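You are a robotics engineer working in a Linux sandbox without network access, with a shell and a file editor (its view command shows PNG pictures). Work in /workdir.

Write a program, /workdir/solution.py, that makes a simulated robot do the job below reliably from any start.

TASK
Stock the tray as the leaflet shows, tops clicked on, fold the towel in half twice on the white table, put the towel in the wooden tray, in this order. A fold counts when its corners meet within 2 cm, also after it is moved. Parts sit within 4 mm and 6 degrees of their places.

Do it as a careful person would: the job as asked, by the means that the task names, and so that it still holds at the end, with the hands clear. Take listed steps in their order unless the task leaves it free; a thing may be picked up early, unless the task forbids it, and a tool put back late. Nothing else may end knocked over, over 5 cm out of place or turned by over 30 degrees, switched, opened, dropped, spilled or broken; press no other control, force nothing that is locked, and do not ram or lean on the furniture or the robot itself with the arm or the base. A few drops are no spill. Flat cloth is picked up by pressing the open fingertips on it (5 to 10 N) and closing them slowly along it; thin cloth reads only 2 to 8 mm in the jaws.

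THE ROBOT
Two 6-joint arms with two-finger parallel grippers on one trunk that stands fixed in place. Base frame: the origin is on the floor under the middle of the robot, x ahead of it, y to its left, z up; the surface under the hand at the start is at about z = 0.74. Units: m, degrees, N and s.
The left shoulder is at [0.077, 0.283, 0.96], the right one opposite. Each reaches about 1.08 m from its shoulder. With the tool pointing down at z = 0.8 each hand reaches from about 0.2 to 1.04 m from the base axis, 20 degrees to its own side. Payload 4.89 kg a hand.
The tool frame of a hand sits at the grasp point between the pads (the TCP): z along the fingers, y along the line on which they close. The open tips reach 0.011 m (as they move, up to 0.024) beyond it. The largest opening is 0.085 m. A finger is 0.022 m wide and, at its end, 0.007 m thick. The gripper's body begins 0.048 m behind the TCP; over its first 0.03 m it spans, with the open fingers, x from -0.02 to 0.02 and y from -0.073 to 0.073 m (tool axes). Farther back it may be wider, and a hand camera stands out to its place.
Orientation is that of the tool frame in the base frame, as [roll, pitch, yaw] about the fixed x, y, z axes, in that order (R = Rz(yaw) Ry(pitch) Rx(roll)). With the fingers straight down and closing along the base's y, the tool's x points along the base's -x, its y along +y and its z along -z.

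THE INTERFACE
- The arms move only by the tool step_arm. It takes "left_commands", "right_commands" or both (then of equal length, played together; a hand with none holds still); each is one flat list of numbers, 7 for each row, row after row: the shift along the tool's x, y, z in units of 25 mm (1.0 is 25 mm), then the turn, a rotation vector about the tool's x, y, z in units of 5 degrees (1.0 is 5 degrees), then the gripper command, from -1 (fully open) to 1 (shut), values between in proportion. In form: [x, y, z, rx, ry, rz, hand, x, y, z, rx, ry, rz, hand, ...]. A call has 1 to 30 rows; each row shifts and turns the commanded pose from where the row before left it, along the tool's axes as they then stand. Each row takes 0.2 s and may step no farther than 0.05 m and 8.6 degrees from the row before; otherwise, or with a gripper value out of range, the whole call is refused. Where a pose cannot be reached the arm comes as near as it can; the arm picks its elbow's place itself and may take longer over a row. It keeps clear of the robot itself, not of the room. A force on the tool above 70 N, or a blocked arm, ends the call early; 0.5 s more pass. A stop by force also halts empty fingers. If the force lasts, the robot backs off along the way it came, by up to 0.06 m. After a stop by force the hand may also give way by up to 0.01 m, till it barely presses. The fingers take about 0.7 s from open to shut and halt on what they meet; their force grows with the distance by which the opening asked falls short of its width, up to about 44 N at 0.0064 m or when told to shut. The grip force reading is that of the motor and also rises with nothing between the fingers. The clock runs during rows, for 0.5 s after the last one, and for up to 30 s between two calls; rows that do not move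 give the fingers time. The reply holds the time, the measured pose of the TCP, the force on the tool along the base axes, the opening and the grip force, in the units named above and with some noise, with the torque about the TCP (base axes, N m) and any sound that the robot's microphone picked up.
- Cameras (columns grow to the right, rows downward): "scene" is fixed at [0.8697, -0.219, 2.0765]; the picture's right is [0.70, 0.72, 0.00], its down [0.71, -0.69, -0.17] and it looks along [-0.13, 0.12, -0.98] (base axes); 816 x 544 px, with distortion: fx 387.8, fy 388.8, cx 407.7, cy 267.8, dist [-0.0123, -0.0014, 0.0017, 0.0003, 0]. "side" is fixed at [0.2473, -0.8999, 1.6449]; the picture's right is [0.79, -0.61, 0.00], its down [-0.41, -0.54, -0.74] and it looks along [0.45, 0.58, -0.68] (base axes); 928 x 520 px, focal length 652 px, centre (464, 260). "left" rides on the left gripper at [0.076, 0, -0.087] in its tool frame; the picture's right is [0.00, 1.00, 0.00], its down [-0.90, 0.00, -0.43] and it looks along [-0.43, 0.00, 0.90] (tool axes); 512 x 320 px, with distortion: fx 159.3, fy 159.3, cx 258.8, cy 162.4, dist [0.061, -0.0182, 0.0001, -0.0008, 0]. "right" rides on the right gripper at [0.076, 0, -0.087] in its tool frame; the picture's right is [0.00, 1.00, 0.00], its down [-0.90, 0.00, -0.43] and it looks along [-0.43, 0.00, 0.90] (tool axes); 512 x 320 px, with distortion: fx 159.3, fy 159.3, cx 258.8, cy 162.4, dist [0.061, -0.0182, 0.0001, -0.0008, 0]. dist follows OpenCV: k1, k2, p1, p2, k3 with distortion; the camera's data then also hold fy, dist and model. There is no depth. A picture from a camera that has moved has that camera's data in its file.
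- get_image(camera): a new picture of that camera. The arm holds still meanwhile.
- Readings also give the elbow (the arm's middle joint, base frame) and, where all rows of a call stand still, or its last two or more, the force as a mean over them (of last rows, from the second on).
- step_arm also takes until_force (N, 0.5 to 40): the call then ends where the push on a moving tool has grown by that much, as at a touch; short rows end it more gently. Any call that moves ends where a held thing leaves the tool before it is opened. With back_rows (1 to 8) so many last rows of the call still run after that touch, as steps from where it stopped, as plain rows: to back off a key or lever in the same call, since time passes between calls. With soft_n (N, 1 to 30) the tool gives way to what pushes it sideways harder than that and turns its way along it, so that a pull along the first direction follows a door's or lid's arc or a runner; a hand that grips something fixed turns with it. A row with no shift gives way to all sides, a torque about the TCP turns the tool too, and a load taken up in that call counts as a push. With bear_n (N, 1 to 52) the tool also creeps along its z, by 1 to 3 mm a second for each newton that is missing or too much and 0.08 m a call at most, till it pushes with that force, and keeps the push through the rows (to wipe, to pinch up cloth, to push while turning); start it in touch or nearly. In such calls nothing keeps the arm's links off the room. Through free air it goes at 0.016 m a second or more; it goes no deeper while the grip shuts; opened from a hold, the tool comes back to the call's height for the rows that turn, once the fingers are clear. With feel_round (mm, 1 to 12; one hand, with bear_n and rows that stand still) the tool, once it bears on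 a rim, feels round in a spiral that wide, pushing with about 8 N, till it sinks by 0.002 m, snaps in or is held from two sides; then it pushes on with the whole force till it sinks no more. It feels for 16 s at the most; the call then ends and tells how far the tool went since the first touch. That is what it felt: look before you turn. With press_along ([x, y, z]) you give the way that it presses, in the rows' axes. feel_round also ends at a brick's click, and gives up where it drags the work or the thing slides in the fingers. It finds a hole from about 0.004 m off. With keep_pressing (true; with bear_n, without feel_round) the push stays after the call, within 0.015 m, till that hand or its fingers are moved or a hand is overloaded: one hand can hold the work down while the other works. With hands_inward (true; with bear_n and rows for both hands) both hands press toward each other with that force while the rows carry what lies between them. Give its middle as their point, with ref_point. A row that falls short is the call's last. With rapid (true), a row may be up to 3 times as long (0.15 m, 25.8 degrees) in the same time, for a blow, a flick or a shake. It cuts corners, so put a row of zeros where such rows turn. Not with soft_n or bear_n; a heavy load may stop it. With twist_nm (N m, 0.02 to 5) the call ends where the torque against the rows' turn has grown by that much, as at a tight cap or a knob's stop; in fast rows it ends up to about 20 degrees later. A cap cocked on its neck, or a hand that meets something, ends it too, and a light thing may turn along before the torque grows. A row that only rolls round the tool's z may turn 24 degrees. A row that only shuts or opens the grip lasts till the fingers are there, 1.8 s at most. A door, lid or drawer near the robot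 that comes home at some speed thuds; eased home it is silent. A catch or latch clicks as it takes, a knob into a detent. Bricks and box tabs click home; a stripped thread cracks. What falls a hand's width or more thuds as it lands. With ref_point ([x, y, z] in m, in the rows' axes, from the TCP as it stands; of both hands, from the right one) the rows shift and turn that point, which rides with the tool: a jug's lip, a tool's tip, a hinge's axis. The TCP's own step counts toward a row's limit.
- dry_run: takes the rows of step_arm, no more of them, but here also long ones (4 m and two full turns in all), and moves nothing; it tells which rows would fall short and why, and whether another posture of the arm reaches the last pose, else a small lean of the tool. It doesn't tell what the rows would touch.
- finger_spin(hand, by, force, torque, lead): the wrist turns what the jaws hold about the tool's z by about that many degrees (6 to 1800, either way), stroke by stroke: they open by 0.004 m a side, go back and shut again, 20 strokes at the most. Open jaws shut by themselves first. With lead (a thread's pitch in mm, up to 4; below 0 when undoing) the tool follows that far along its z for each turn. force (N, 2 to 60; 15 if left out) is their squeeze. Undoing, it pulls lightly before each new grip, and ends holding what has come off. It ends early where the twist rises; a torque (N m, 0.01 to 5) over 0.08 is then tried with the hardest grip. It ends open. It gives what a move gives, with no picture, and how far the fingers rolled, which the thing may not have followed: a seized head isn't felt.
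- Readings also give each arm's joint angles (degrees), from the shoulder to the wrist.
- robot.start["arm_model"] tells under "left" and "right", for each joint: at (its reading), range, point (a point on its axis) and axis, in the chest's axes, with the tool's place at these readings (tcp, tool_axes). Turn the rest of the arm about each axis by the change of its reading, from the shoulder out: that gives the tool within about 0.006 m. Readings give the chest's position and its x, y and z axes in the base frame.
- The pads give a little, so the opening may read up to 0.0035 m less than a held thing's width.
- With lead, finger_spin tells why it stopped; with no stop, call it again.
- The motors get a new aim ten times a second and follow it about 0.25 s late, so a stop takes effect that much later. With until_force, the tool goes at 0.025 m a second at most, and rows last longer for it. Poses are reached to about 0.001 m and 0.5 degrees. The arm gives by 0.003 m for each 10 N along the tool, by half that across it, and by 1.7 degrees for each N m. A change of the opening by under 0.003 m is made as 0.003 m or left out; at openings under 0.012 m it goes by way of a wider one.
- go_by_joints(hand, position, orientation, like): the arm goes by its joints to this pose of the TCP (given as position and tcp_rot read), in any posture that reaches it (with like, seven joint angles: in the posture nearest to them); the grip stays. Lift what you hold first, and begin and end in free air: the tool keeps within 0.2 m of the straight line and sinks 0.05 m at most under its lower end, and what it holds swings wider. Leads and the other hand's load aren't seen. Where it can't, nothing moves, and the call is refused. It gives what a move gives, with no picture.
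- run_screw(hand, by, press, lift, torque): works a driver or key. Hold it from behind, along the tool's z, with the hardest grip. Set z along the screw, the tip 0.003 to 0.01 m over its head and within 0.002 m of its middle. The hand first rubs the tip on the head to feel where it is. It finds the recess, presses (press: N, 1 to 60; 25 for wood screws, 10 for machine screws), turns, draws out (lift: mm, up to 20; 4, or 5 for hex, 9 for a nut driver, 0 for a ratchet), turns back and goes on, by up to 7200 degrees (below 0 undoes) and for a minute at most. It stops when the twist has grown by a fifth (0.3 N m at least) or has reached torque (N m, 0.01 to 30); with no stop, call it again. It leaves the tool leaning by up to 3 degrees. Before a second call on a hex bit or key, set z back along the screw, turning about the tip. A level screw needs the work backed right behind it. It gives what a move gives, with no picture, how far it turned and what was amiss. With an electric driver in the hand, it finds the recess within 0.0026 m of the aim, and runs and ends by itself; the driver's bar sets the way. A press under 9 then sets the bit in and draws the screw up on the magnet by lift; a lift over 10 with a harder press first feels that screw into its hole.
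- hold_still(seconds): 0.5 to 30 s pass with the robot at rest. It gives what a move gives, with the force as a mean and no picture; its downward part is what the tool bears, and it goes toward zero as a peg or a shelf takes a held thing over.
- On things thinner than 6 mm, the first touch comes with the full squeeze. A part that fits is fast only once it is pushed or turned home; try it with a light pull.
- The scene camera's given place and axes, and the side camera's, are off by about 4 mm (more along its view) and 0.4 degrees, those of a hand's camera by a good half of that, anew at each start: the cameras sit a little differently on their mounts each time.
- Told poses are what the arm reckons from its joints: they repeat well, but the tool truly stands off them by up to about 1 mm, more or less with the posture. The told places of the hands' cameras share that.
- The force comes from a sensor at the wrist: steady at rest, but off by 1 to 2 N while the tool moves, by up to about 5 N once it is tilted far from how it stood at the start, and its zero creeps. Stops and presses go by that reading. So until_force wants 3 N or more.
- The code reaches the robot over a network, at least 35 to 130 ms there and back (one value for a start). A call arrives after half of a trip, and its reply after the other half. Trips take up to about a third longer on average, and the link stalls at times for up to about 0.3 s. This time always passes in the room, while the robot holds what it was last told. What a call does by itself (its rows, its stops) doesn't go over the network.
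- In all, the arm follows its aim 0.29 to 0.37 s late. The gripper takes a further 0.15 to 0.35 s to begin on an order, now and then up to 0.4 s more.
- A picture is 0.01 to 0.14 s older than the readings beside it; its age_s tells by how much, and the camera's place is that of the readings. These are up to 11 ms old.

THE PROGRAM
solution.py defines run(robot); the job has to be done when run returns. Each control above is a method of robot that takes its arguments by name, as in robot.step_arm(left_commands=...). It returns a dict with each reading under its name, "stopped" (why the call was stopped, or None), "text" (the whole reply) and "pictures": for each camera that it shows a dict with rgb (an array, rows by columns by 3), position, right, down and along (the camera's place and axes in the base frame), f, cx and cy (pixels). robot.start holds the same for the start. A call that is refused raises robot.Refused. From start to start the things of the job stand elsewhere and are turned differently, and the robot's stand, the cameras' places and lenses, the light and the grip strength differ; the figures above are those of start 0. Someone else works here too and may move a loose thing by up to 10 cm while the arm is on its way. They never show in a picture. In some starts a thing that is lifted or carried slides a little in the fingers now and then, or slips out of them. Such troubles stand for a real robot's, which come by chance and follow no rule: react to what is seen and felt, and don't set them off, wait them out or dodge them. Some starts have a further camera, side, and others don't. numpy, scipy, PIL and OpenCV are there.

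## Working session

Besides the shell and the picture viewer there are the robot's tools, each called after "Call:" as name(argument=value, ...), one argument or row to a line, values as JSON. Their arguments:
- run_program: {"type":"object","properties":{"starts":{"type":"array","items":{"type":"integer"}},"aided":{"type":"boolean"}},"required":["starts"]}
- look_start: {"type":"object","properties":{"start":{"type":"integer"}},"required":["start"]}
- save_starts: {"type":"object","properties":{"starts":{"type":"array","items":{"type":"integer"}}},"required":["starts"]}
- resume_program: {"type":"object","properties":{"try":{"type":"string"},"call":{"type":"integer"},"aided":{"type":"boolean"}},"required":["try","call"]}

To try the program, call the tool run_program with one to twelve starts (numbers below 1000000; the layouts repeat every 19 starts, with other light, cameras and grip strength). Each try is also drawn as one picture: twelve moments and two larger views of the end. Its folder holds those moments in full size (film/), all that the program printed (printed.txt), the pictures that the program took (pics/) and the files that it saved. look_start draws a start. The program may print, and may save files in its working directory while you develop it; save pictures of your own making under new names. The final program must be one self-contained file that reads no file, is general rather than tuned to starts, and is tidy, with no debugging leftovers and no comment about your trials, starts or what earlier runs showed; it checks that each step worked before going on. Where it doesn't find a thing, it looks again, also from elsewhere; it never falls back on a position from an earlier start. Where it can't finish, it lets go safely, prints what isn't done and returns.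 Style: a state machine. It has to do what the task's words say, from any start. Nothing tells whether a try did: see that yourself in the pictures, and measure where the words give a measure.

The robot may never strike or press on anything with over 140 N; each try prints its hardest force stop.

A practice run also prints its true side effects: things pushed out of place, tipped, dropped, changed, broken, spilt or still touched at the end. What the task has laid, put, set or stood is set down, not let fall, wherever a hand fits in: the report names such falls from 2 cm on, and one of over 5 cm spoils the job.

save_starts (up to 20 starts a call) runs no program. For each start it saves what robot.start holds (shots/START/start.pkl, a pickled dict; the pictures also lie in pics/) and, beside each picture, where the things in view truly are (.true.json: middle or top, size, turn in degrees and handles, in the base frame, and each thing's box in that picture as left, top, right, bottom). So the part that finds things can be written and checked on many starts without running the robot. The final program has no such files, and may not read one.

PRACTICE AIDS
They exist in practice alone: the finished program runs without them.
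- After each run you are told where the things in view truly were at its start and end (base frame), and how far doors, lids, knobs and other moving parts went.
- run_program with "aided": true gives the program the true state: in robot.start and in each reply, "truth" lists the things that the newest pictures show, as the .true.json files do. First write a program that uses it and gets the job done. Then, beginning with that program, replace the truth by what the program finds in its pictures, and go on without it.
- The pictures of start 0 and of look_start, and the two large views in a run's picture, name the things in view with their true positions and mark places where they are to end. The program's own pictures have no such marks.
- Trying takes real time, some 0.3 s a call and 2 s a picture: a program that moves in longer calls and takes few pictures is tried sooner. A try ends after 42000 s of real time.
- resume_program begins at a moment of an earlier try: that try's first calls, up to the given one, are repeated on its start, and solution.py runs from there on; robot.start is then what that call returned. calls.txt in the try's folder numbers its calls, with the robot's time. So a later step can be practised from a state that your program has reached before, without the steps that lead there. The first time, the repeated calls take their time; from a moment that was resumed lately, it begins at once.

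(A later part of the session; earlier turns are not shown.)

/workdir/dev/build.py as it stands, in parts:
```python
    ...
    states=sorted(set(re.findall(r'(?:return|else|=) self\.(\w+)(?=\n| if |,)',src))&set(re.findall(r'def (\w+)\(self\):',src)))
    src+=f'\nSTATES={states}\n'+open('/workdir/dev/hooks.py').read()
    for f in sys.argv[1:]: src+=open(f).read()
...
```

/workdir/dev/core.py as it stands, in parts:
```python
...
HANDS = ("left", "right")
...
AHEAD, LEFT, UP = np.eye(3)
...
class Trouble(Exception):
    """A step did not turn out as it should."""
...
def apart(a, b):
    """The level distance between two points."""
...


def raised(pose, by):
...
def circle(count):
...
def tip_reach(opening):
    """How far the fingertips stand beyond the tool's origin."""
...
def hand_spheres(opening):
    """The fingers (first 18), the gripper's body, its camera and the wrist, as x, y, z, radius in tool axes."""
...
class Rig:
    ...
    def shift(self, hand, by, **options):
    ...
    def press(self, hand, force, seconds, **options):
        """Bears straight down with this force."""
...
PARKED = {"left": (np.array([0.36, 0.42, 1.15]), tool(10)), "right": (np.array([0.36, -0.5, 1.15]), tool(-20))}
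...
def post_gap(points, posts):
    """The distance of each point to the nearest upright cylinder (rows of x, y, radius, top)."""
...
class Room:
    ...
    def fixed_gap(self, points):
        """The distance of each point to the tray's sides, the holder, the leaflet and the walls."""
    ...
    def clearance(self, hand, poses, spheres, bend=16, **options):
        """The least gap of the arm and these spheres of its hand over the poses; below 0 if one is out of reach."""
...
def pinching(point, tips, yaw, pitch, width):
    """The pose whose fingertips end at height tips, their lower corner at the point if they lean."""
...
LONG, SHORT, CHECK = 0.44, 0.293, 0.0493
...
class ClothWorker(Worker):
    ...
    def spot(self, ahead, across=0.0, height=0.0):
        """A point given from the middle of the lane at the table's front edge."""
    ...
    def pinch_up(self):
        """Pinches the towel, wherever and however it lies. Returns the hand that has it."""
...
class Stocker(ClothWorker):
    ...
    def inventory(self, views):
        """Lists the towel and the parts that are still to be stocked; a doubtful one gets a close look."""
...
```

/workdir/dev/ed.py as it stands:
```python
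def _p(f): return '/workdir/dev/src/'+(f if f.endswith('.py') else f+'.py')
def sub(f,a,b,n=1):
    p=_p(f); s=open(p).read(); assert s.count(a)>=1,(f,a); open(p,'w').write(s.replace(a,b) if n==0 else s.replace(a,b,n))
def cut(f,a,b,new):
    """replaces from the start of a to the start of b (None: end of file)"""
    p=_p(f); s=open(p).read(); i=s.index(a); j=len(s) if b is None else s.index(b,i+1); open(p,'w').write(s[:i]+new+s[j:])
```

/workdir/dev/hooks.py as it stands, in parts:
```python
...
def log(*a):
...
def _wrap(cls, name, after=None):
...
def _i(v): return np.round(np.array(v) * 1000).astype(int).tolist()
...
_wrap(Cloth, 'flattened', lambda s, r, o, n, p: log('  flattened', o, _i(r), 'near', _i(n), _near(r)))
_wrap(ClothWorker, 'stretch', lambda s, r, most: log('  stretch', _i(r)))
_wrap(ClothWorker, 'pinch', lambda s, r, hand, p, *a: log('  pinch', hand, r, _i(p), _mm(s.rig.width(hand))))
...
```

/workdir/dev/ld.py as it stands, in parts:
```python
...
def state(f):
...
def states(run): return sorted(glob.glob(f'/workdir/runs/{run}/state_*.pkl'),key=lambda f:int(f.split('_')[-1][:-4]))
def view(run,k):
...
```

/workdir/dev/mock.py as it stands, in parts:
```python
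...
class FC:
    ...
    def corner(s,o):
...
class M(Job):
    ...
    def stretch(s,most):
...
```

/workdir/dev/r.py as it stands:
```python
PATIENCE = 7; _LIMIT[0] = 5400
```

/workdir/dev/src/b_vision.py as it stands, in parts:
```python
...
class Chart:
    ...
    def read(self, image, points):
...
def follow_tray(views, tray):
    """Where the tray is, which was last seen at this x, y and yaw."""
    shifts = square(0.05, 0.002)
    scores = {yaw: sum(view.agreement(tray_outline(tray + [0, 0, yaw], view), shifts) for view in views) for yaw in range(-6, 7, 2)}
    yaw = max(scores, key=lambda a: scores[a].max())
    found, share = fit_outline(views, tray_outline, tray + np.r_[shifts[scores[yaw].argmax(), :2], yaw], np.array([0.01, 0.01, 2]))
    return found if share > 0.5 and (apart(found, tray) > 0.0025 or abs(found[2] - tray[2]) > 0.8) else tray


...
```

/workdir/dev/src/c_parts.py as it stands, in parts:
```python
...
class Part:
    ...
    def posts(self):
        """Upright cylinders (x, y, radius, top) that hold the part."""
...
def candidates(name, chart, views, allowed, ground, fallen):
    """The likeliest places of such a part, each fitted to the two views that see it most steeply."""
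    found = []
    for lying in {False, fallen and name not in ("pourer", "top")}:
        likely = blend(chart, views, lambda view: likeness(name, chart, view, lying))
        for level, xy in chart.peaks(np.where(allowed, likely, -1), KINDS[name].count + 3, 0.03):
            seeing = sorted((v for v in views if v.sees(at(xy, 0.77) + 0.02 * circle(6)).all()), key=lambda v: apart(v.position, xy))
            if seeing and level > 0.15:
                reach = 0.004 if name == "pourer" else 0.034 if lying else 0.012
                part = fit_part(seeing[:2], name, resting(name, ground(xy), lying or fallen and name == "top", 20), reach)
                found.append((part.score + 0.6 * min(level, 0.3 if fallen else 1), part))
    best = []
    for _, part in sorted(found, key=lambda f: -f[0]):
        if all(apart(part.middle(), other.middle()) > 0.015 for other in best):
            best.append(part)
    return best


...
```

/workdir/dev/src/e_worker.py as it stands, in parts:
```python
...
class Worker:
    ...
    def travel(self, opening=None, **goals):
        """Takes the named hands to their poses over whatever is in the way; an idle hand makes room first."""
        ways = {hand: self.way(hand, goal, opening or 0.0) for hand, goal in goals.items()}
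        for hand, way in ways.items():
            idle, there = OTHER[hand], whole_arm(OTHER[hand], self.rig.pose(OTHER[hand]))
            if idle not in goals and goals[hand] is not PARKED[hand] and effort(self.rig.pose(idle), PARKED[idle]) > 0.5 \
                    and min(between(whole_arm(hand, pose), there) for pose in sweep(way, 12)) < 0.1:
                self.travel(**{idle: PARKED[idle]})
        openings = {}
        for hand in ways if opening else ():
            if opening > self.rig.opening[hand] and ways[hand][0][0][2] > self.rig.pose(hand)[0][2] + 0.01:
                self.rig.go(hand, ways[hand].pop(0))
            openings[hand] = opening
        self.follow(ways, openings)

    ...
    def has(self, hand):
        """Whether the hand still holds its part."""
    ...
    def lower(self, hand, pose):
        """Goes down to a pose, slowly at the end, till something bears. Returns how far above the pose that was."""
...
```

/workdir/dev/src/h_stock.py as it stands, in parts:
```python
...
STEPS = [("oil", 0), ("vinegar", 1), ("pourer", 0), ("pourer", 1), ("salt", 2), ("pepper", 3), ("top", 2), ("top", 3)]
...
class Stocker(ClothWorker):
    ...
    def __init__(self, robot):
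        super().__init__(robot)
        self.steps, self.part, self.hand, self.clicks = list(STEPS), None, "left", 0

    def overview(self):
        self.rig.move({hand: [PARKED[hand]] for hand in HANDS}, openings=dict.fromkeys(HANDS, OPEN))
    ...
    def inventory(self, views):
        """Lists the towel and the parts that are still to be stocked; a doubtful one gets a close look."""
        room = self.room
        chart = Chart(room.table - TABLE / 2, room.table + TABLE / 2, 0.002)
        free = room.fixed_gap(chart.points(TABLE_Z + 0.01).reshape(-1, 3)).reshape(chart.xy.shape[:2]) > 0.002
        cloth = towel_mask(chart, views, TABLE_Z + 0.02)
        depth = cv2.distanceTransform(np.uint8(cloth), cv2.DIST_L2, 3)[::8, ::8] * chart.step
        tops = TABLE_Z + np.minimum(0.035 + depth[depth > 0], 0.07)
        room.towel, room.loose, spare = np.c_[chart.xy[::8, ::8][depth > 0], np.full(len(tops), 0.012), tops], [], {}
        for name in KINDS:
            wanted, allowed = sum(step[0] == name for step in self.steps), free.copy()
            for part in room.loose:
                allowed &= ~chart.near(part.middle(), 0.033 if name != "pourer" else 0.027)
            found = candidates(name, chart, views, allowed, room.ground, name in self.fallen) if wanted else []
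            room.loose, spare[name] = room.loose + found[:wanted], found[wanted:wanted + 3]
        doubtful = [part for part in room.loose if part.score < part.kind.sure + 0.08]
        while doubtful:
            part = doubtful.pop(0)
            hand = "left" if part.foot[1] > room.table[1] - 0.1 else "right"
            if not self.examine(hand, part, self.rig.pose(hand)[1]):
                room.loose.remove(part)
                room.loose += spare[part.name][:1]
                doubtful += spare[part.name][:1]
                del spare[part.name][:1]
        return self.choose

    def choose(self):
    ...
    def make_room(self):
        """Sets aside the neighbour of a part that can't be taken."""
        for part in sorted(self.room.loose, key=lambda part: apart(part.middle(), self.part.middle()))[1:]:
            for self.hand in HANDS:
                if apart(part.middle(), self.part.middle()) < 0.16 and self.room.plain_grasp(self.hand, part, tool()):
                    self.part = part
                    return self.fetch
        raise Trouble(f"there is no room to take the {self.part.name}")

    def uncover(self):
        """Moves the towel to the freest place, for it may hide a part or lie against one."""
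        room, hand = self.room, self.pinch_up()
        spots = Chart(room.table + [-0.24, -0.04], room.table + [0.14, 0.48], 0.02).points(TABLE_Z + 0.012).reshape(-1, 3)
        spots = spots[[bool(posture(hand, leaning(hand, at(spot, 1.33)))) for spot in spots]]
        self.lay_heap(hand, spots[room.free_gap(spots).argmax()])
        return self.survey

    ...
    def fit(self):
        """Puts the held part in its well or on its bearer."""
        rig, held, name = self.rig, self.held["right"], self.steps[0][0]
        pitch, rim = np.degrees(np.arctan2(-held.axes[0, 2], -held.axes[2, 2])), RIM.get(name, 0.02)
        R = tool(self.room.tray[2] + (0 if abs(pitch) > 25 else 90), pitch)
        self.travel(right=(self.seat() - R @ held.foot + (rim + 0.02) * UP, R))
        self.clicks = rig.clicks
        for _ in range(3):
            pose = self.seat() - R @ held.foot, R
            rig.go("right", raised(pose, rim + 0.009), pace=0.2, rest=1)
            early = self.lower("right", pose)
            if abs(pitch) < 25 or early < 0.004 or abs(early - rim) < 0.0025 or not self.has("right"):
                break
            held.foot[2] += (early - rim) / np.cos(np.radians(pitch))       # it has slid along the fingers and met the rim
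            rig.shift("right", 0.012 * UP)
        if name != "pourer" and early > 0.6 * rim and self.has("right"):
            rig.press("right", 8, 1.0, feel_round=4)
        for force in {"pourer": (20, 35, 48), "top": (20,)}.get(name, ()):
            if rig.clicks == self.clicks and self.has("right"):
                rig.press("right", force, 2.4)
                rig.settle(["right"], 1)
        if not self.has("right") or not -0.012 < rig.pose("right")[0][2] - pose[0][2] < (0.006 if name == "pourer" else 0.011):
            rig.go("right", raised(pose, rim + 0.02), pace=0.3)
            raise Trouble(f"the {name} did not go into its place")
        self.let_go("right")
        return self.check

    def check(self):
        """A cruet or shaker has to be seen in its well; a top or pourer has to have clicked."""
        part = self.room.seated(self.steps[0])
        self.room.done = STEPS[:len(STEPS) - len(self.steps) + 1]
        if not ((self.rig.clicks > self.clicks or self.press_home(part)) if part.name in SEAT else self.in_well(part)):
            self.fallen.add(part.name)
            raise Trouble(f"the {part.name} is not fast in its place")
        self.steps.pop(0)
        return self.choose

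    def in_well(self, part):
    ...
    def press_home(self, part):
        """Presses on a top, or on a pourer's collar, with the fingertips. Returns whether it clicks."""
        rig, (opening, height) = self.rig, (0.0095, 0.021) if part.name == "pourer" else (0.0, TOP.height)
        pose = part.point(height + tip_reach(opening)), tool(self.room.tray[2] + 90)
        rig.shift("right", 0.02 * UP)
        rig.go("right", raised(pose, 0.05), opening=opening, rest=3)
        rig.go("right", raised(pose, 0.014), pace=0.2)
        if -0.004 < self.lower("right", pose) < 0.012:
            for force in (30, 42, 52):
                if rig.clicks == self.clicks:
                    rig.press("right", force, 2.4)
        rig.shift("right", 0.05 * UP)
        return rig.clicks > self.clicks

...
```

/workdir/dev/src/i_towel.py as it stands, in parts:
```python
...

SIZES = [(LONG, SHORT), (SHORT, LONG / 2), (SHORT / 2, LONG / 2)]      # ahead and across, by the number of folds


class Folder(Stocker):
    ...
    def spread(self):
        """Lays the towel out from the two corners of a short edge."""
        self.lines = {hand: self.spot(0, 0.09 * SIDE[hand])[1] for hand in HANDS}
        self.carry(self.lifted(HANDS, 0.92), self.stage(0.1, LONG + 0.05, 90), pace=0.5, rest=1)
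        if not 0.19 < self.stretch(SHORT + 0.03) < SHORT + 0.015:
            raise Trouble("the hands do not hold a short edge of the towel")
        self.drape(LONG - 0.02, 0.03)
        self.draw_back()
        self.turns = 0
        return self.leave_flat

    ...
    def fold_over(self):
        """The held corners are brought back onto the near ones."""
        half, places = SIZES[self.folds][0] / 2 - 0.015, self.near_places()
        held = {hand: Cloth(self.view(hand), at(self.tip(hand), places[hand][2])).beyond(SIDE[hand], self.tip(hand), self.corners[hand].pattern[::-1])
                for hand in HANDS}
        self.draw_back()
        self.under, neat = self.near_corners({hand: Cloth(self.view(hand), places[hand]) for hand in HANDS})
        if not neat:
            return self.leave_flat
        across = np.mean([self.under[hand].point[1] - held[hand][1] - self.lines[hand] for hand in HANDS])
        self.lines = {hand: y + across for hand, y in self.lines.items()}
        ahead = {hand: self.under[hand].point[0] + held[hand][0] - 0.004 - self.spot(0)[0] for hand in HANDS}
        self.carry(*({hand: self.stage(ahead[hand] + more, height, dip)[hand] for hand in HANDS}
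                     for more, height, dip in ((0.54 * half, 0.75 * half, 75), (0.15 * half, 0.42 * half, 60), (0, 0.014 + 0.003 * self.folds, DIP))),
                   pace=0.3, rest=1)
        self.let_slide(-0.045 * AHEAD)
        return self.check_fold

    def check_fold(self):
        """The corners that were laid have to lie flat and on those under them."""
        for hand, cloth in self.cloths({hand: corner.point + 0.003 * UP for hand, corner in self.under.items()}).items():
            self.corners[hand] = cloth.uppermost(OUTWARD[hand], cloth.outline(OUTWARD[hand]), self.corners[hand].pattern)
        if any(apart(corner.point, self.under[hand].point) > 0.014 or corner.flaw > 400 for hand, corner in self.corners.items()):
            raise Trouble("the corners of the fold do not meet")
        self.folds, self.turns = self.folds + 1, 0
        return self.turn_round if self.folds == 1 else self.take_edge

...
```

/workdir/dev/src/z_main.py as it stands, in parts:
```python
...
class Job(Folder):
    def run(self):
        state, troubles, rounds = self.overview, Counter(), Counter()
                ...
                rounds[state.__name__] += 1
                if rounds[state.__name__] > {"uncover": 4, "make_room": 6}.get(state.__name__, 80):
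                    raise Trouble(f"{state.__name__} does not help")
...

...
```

```bash
cd /workdir && python - <<'E'
import sys; sys.path.insert(0,'dev')
from ed import *
f='h_stock.py'
sub(f,'''        self.steps, self.part, self.hand, self.clicks = list(STEPS), None, "left", 0
''','''        self.steps, self.part, self.hand, self.clicks = list(STEPS), None, "left", 0
        self.uncovered, self.rubbed = False, False
''')
sub(f,'''                del spare[part.name][:1]
        return self.choose
''','''                del spare[part.name][:1]
        return self.choose if len(room.loose) == len(self.steps) or self.uncovered else self.uncover
''')
sub(f,'''        room, hand = self.room, self.pinch_up()
        spots''','''        self.uncovered = True
        room, hand = self.room, self.pinch_up()
        spots''')
sub(f,'''        raise Trouble(f"there is no room to take the {self.part.name}")
''','''        return self.drag

    def drag(self):
        """Draws a part that lies too near a wall into the open, under shut fingertips."""
        rig, room, part = self.rig, self.room, self.part
        middle, top = part.middle(), part.posts()[:, 3].max() + tip_reach(0)
        way = max(0.03 * circle(16), key=lambda way: min(room.fixed_gap(middle[None] + way)[0], post_gap(middle[None] + way, room.posts(part))[0]))
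        for hand, pitch, yaw in product(HANDS[::-1], (0, 20), sorted(range(-150, 151, 30), key=abs)):
            pose = pinching(middle, top - tip_reach(0), yaw, pitch, 0.0)
            goal = pose[0] + way, pose[1]
            if not (part.upright and part.name != "top") and room.clearance(hand, [pose, goal], hand_spheres(0.0), target=part) > 0.002:
                self.travel(1e-4, **{hand: raised(pose, 0.03)})
                self.lower(hand, pose)
                rig.press(hand, 3, 1.6)
                rig.shift(hand, way, pace=0.1, bear_n=3, press_along=(-pose[1][2]).tolist())
                rig.shift(hand, 0.05 * UP)
                return self.survey
        raise Trouble(f"there is no room to take the {part.name}")
''')
sub(f,'''        middle, top = part.middle(), part.posts()[:, 3].max() + tip_reach(0)
''','''        middle, top = part.middle(), part.posts()[:, 3].max()
''')
sub(f,'pinching(middle, top - tip_reach(0), yaw, pitch, 0.0)','pinching(middle, top, yaw, pitch, 0.0)')
sub(f,'''        if name != "pourer" and early > 0.6 * rim and self.has("right"):
            rig.press''','''        self.rubbed = name != "pourer" and early > 0.6 * rim and self.has("right")
        if self.rubbed:
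            rig.press''')
sub(f,'''        if not self.has("right") or not -0.012 < rig.pose("right")[0][2] - pose[0][2] < (0.006 if name == "pourer" else 0.011):
''','''        down = -0.012 < rig.pose("right")[0][2] - pose[0][2] < {"pourer": 0.006, "top": 0.003}.get(name, 0.011)
        if not self.has("right") or not down and rig.clicks == self.clicks:
''')
sub(f,'''        self.steps.pop(0)
        return self.choose
''','''        self.steps.pop(0)
        return self.survey if self.rubbed else self.choose
''')
sub(f,'if -0.004 < self.lower("right", pose) < 0.012:','if -0.004 < self.lower("right", pose) < (0.012 if part.name == "pourer" else 0.006):')
sub('b_vision.py','(apart(found, tray) > 0.0025 or','(apart(found, tray) > 0.002 or')
sub('c_parts.py','''        if all(apart(part.middle(), other.middle()) > 0.015 for other in best):''','''        if chart.read(allowed, part.middle()) > 0 and all(apart(part.middle(), other.middle()) > 0.015 for other in best):''')
sub('e_worker.py','''        for hand in ways if opening else ():''','''        for hand in ways if opening is not None else ():''')
sub(f,'self.travel(1e-4, ','self.travel(0.0, ')
sub('z_main.py','{"uncover": 4, "make_room": 6}','{"uncover": 4, "make_room": 8}')
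f='i_towel.py'
sub(f,'held[hand][0] - 0.004 - self.spot(0)[0]','held[hand][0] + 0.002 - self.spot(0)[0]')
sub(f,'if not 0.19 < self.stretch(SHORT + 0.03)','if not 0.17 < self.stretch(SHORT + 0.03)')
sub(f,'> 0.014 or corner.flaw > 400','> MEET or corner.flaw > FLAW')
sub(f,'''by the number of folds
''','''by the number of folds
MEET, FLAW = 0.014, 400
''')
h=open('dev/hooks.py').read()
h=h.replace("_wrap(ClothWorker, 'stretch'","_wrap(Cloth, 'beyond', lambda s, r, *a: log('  beyond', _i(r)))\n_wrap(ClothWorker, 'stretch'")
open('dev/hooks.py','w').write(h)
E
grep -n "travel(" dev/src/*.py | cut -c1-170; cat dev/build.py; cat dev/mock.py | head -60
```

```text
dev/src/e_worker.py:33:    def travel(self, opening=None, **goals):
dev/src/e_worker.py:40:                self.travel(**{idle: PARKED[idle]})
dev/src/e_worker.py:72:            self.travel(opening, **{hand: room.lookout(hand, point, like, opening, distance + 0.02 * misses)})
dev/src/e_worker.py:112:        self.travel(grasp.opening, **{hand: raised(grasp.pose, part.posts()[:, 3].max() + 0.04 - grasp.pose[0][2])})
dev/src/g_clothworker.py:87:        self.travel(OPEN, **{hand: self.safe(hand, self.spot(0.2, 0.22 * SIDE[hand], 0.3)) for hand in HANDS})
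dev/src/g_clothworker.py:98:                    self.travel(**{hand: poses[0], OTHER[hand]: PARKED[OTHER[hand]]})
dev/src/h_stock.py:40:            self.travel(OPEN, **goals)
dev/src/h_stock.py:65:            self.travel(OPEN, **{**PARKED, **goals})
dev/src/h_stock.py:137:                self.travel(0.0, **{hand: raised(pose, 0.03)})
dev/src/h_stock.py:192:        self.travel(width + 0.022, **{taker: ready})
dev/src/h_stock.py:200:        self.travel(**{giver: PARKED[giver]})
dev/src/h_stock.py:219:                    self.travel(**{hand: raised(pose, 0.02)})
dev/src/h_stock.py:240:        self.travel(right=(self.seat() - R @ held.foot + (rim + 0.02) * UP, R))
dev/src/h_stock.py:275:        self.travel(0.06, right=self.room.lookout("right", part.point(part.kind.telling), tool(90), 0.06))
dev/src/i_towel.py:257:        self.travel(OPEN, **PARKED)
dev/src/z_main.py:34:                self.travel(OPEN, **{hand: PARKED[hand]})
import glob,sys,re
src=''.join(open(f).read() for f in sorted(glob.glob('/workdir/dev/src/*.py')))
open('/workdir/dev/core.py','w').write(src)
if 'final' not in sys.argv:
    states=sorted(set(re.findall(r'(?:return|else|=) self\.(\w+)(?=\n| if |,)',src))&set(re.findall(r'def (\w+)\(self\):',src)))
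    src+=f'\nSTATES={states}\n'+open('/workdir/dev/hooks.py').read()
    for f in sys.argv[1:]: src+=open(f).read()
    print(states)
open('/workdir/solution.py','w').write(src)
"""kinematic check of the towel states in all layouts"""
import sys,glob,json,collections; sys.path.insert(0,'/workdir/dev')
from ld import *
from t_face import joints
def layout(i):
    T={t['name']+str('top' in t):t for f in glob.glob(f'/workdir/shots/{i}/pics/*.true.json') for t in json.load(open(f))['things']}
    x0,y0=T['white tableTrue']['top'][:2]; l=T.get('leafletFalse',{'centre':[x0+.123,y0-.105],'yaw':-90})
    room=Room(np.array([x0,y0]),np.array([x0-.165,y0-.295,0]),np.array([x0-.25,y0+.415,0]),np.array([*l['centre'][:2],l['yaw']+90]))
    room.done=list(STEPS)
    return room
REC=collections.defaultdict(list)
class MRig(Rig):
    def __init__(s,job): s.job=job; s.P=dict(PARKED); s.opening=dict.fromkeys(HANDS,OPEN); s.clicks=0
    def pose(s,h): return s.P[h]
    def width(s,h): return max(s.opening[h],.002)
    def play(s,paths,openings=None,**o):
        n=len(next(iter(paths.values()))); job=s.job
        for k in range(n):
            prev=dict(s.P)
            for h in paths: s.P[h]=paths[h][k]; s.opening[h]=float(np.broadcast_to((openings or {}).get(h,s.opening[h]),n)[k])
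            S={h:np.vstack([arms(h,s.P[h]),carried(hand_spheres(s.opening[h]),s.P[h])]) for h in HANDS}
            d=between(S['left'],S['right'])
            for h in paths:
                j=joints(h,s.P[h]); j0=joints(h,prev[h]); sp=S[h]; e=job.room.table[0]-.35
                posts=job.room.posts()
                tr=job.room.tray; pts=sp[:,:3]
                g=job.room.fixed_gap(pts)
                things=(np.minimum(g,post_gap(pts,posts))-sp[:,3]).min()
                body=np.r_[0:len(sp)-len(hand_spheres(0)),len(sp)-len(hand_spheres(0))+18:len(sp)]
                table=(np.hypot(np.maximum(e-pts[:,0],0),np.maximum(pts[:,2]-.74,0))-sp[:,3])[body].min()
                step=max(abs(a-b) for a,b in zip(j[:6],j0[:6]))
                REC[job.state,h].append((job.no,j[1],j[2],j[3],j[4],j[5],j[6],things*1000,table*1000,d*1000,step))
                if np.linalg.norm(s.P[h][0]-prev[h][0])>.05 or angle_between(s.P[h][1],prev[h][1])>8.6: print('ROW TOO LONG',job.state)
        job.time+=n*.2+.5
def arms(hand,pose):
    (p,R),side=pose,SIDE[hand]; base,flange=np.array([.06,.42*side,.96]),p-.242*R[:,2]; out=heading(azimuth(hand,flange)); across=np.array([-out[1],out[0],0.])
    link=unit(np.cross(R[:,2],across)); wrist=flange-.1*link; sh=np.radians(joints(hand,pose)[1])
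    J=np.array([base+.425*(np.sin(sh)*out+np.cos(sh)*UP),wrist+.127*side*across,wrist,flange]); J=np.vstack([np.linspace(*J[:2],6),J[2:]])
    return np.c_[J,np.full(len(J),.062)]
CNT=[0]
class FC:
    def __init__(s,v,p,reach=0): s.p=np.array(p)
    points=property(lambda s: s.p[:2]+np.random.uniform(-1,1,(900,2))*[.073,.11])
    def extreme(s,o): return s.p+[0,0,0]+np.random.rand()*1e-4
    def outline(s,o): return s.p.copy()
    def corner(s,o):
        CNT[0]+=1; return Corner(s.p.copy(),(.015,.039),100*(CNT[0] in (2,3)))
    def stacked(s,o): return Corner(s.p.copy(),(.015,.039),0)
    def uppermost(s,o,n,p): return Corner(np.array(n),p,0)
    def flattened(s,o,n,p): return n
core.Cloth=FC
class M(Job):
    def __init__(s,i,first):
        s.rig=MRig(s); s.room=layout(i); s.no=i; s.steps=[]; s.held=dict.fromkeys(HANDS); s.grips={}; s.lines={}; s.holder='left'; s.rounds=s.turns=s.folds=0; s.time=0; s.first=first; s.taken={}; s.tips=0
    def view(s,c): return None
    def stretch(s,most):
        gap=most-(.045 if s.state!='spread' else .1)
        more=(gap-apart(s.tip('left'),s.tip('right')))/2
        s.both({h:(s.rig.pose(h)[0]+more*SIDE[h]*LEFT,s.rig.pose(h)[1]) for h in HANDS}); s.lines={h:s.tip(h)[1] for h in HANDS}; return gap
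def go(i,first):
```

```bash
cd /workdir && echo 'PATIENCE = 4; _LIMIT[0] = 6000; MEET, FLAW = 0.03, 1e9' > dev/r.py; python dev/build.py dev/r.py && python - <<'E'
import sys; sys.path.insert(0,'/workdir/dev')
from ld import *
# offline check of drag on the start-7 end state
J=state(states('013_start7')[-1]); print([ (p.name,p.foot) for p in J.room.loose]); J.part=J.room.loose[0]
class R:
    def __getattr__(s,k): return lambda *a,**kw: print(k,[np.round(x,3) if isinstance(x,np.ndarray) else x for x in a],kw)
J.rig=R(); J.travel=lambda *a,**k: print('travel',a,{h:(np.round(p[0],3),np.round(p[1],2).tolist()) for h,p in k.items()}); J.lower=lambda *a: print('lower')
print(J.drag().__name__)
# inventory regression on stored first surveys
for run in ('013_start7','013_start0','013_start3'):
    J=state(states(run)[0]); J.examine=lambda *a,**k: True
    class RR:
        def pose(s,h): return PARKED[h]
    J.rig=RR(); J.uncovered=False
    n=J.inventory([view(run,k) for k in (3,5,7,9,11,12,13,4)])
    print(run,n.__name__,[(p.name,np.round(p.foot[:2],3).tolist(),round(float(p.score),2)) for p in J.room.loose])
E
```

```text
['calibrate', 'check', 'check_fold', 'check_tray', 'choose', 'drag', 'fetch', 'finish', 'fit', 'fold_over', 'gather', 'hand_over', 'hang', 'lay_diagonal', 'lay_out', 'leave_flat', 'make_room', 'overview', 'pick', 'recover', 'regroup', 'spread', 'stocked', 'stow', 'survey', 'swap', 'take_edge', 'take_flap', 'take_tip', 'turn_over', 'turn_round', 'uncover']
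[('top', array([ 0.80703154, -0.47229384,  0.763     ]))]
travel (0.0,) {'right': (array([ 0.807, -0.472,  0.818]), [[-1.0, 0.0, 0.0], [0.0, 1.0, 0.0], [0.0, 0.0, -1.0]])}
lower
press ['right', 3, 1.6] {}
shift ['right', array([-0.021,  0.021,  0.   ])] {'pace': 0.1, 'bear_n': 3, 'press_along': [-0.0, -0.0, 1.0]}
shift ['right', array([0.  , 0.  , 0.05])] {}
survey
013_start7 choose [('oil', [0.68, 0.472], 0.41), ('vinegar', [1.087, 0.121], 0.8), ('pepper', [0.921, 0.23], 0.86), ('top', [0.744, 0.261], 0.6), ('top', [0.912, 0.331], 0.6), ('salt', [0.676, 0.095], 0.21), ('pourer', [0.614, 0.286], 0.6), ('pourer', [0.781, 0.45], 0.53)]
013_start0 choose [('oil', [0.553, 0.444], 0.71), ('vinegar', [0.774, 0.436], 0.72), ('pepper', [0.481, 0.445], 0.83), ('top', [0.731, 0.23], 0.68), ('top', [0.841, 0.214], 0.6), ('salt', [0.512, 0.213], 0.47), ('pourer', [0.67, 0.349], 0.59), ('pourer', [0.789, 0.338], 0.56)]
013_start3 choose [('oil', [0.579, 0.151], 0.65), ('vinegar', [0.508, 0.203], 0.67), ('pepper', [0.504, 0.384], 0.84), ('top', [0.814, 0.17], 0.62), ('top', [0.815, 0.326], 0.55), ('salt', [0.925, 0.133], 0.4), ('pourer', [0.594, 0.409], 0.58), ('pourer', [0.447, 0.182], 0.58)]
```

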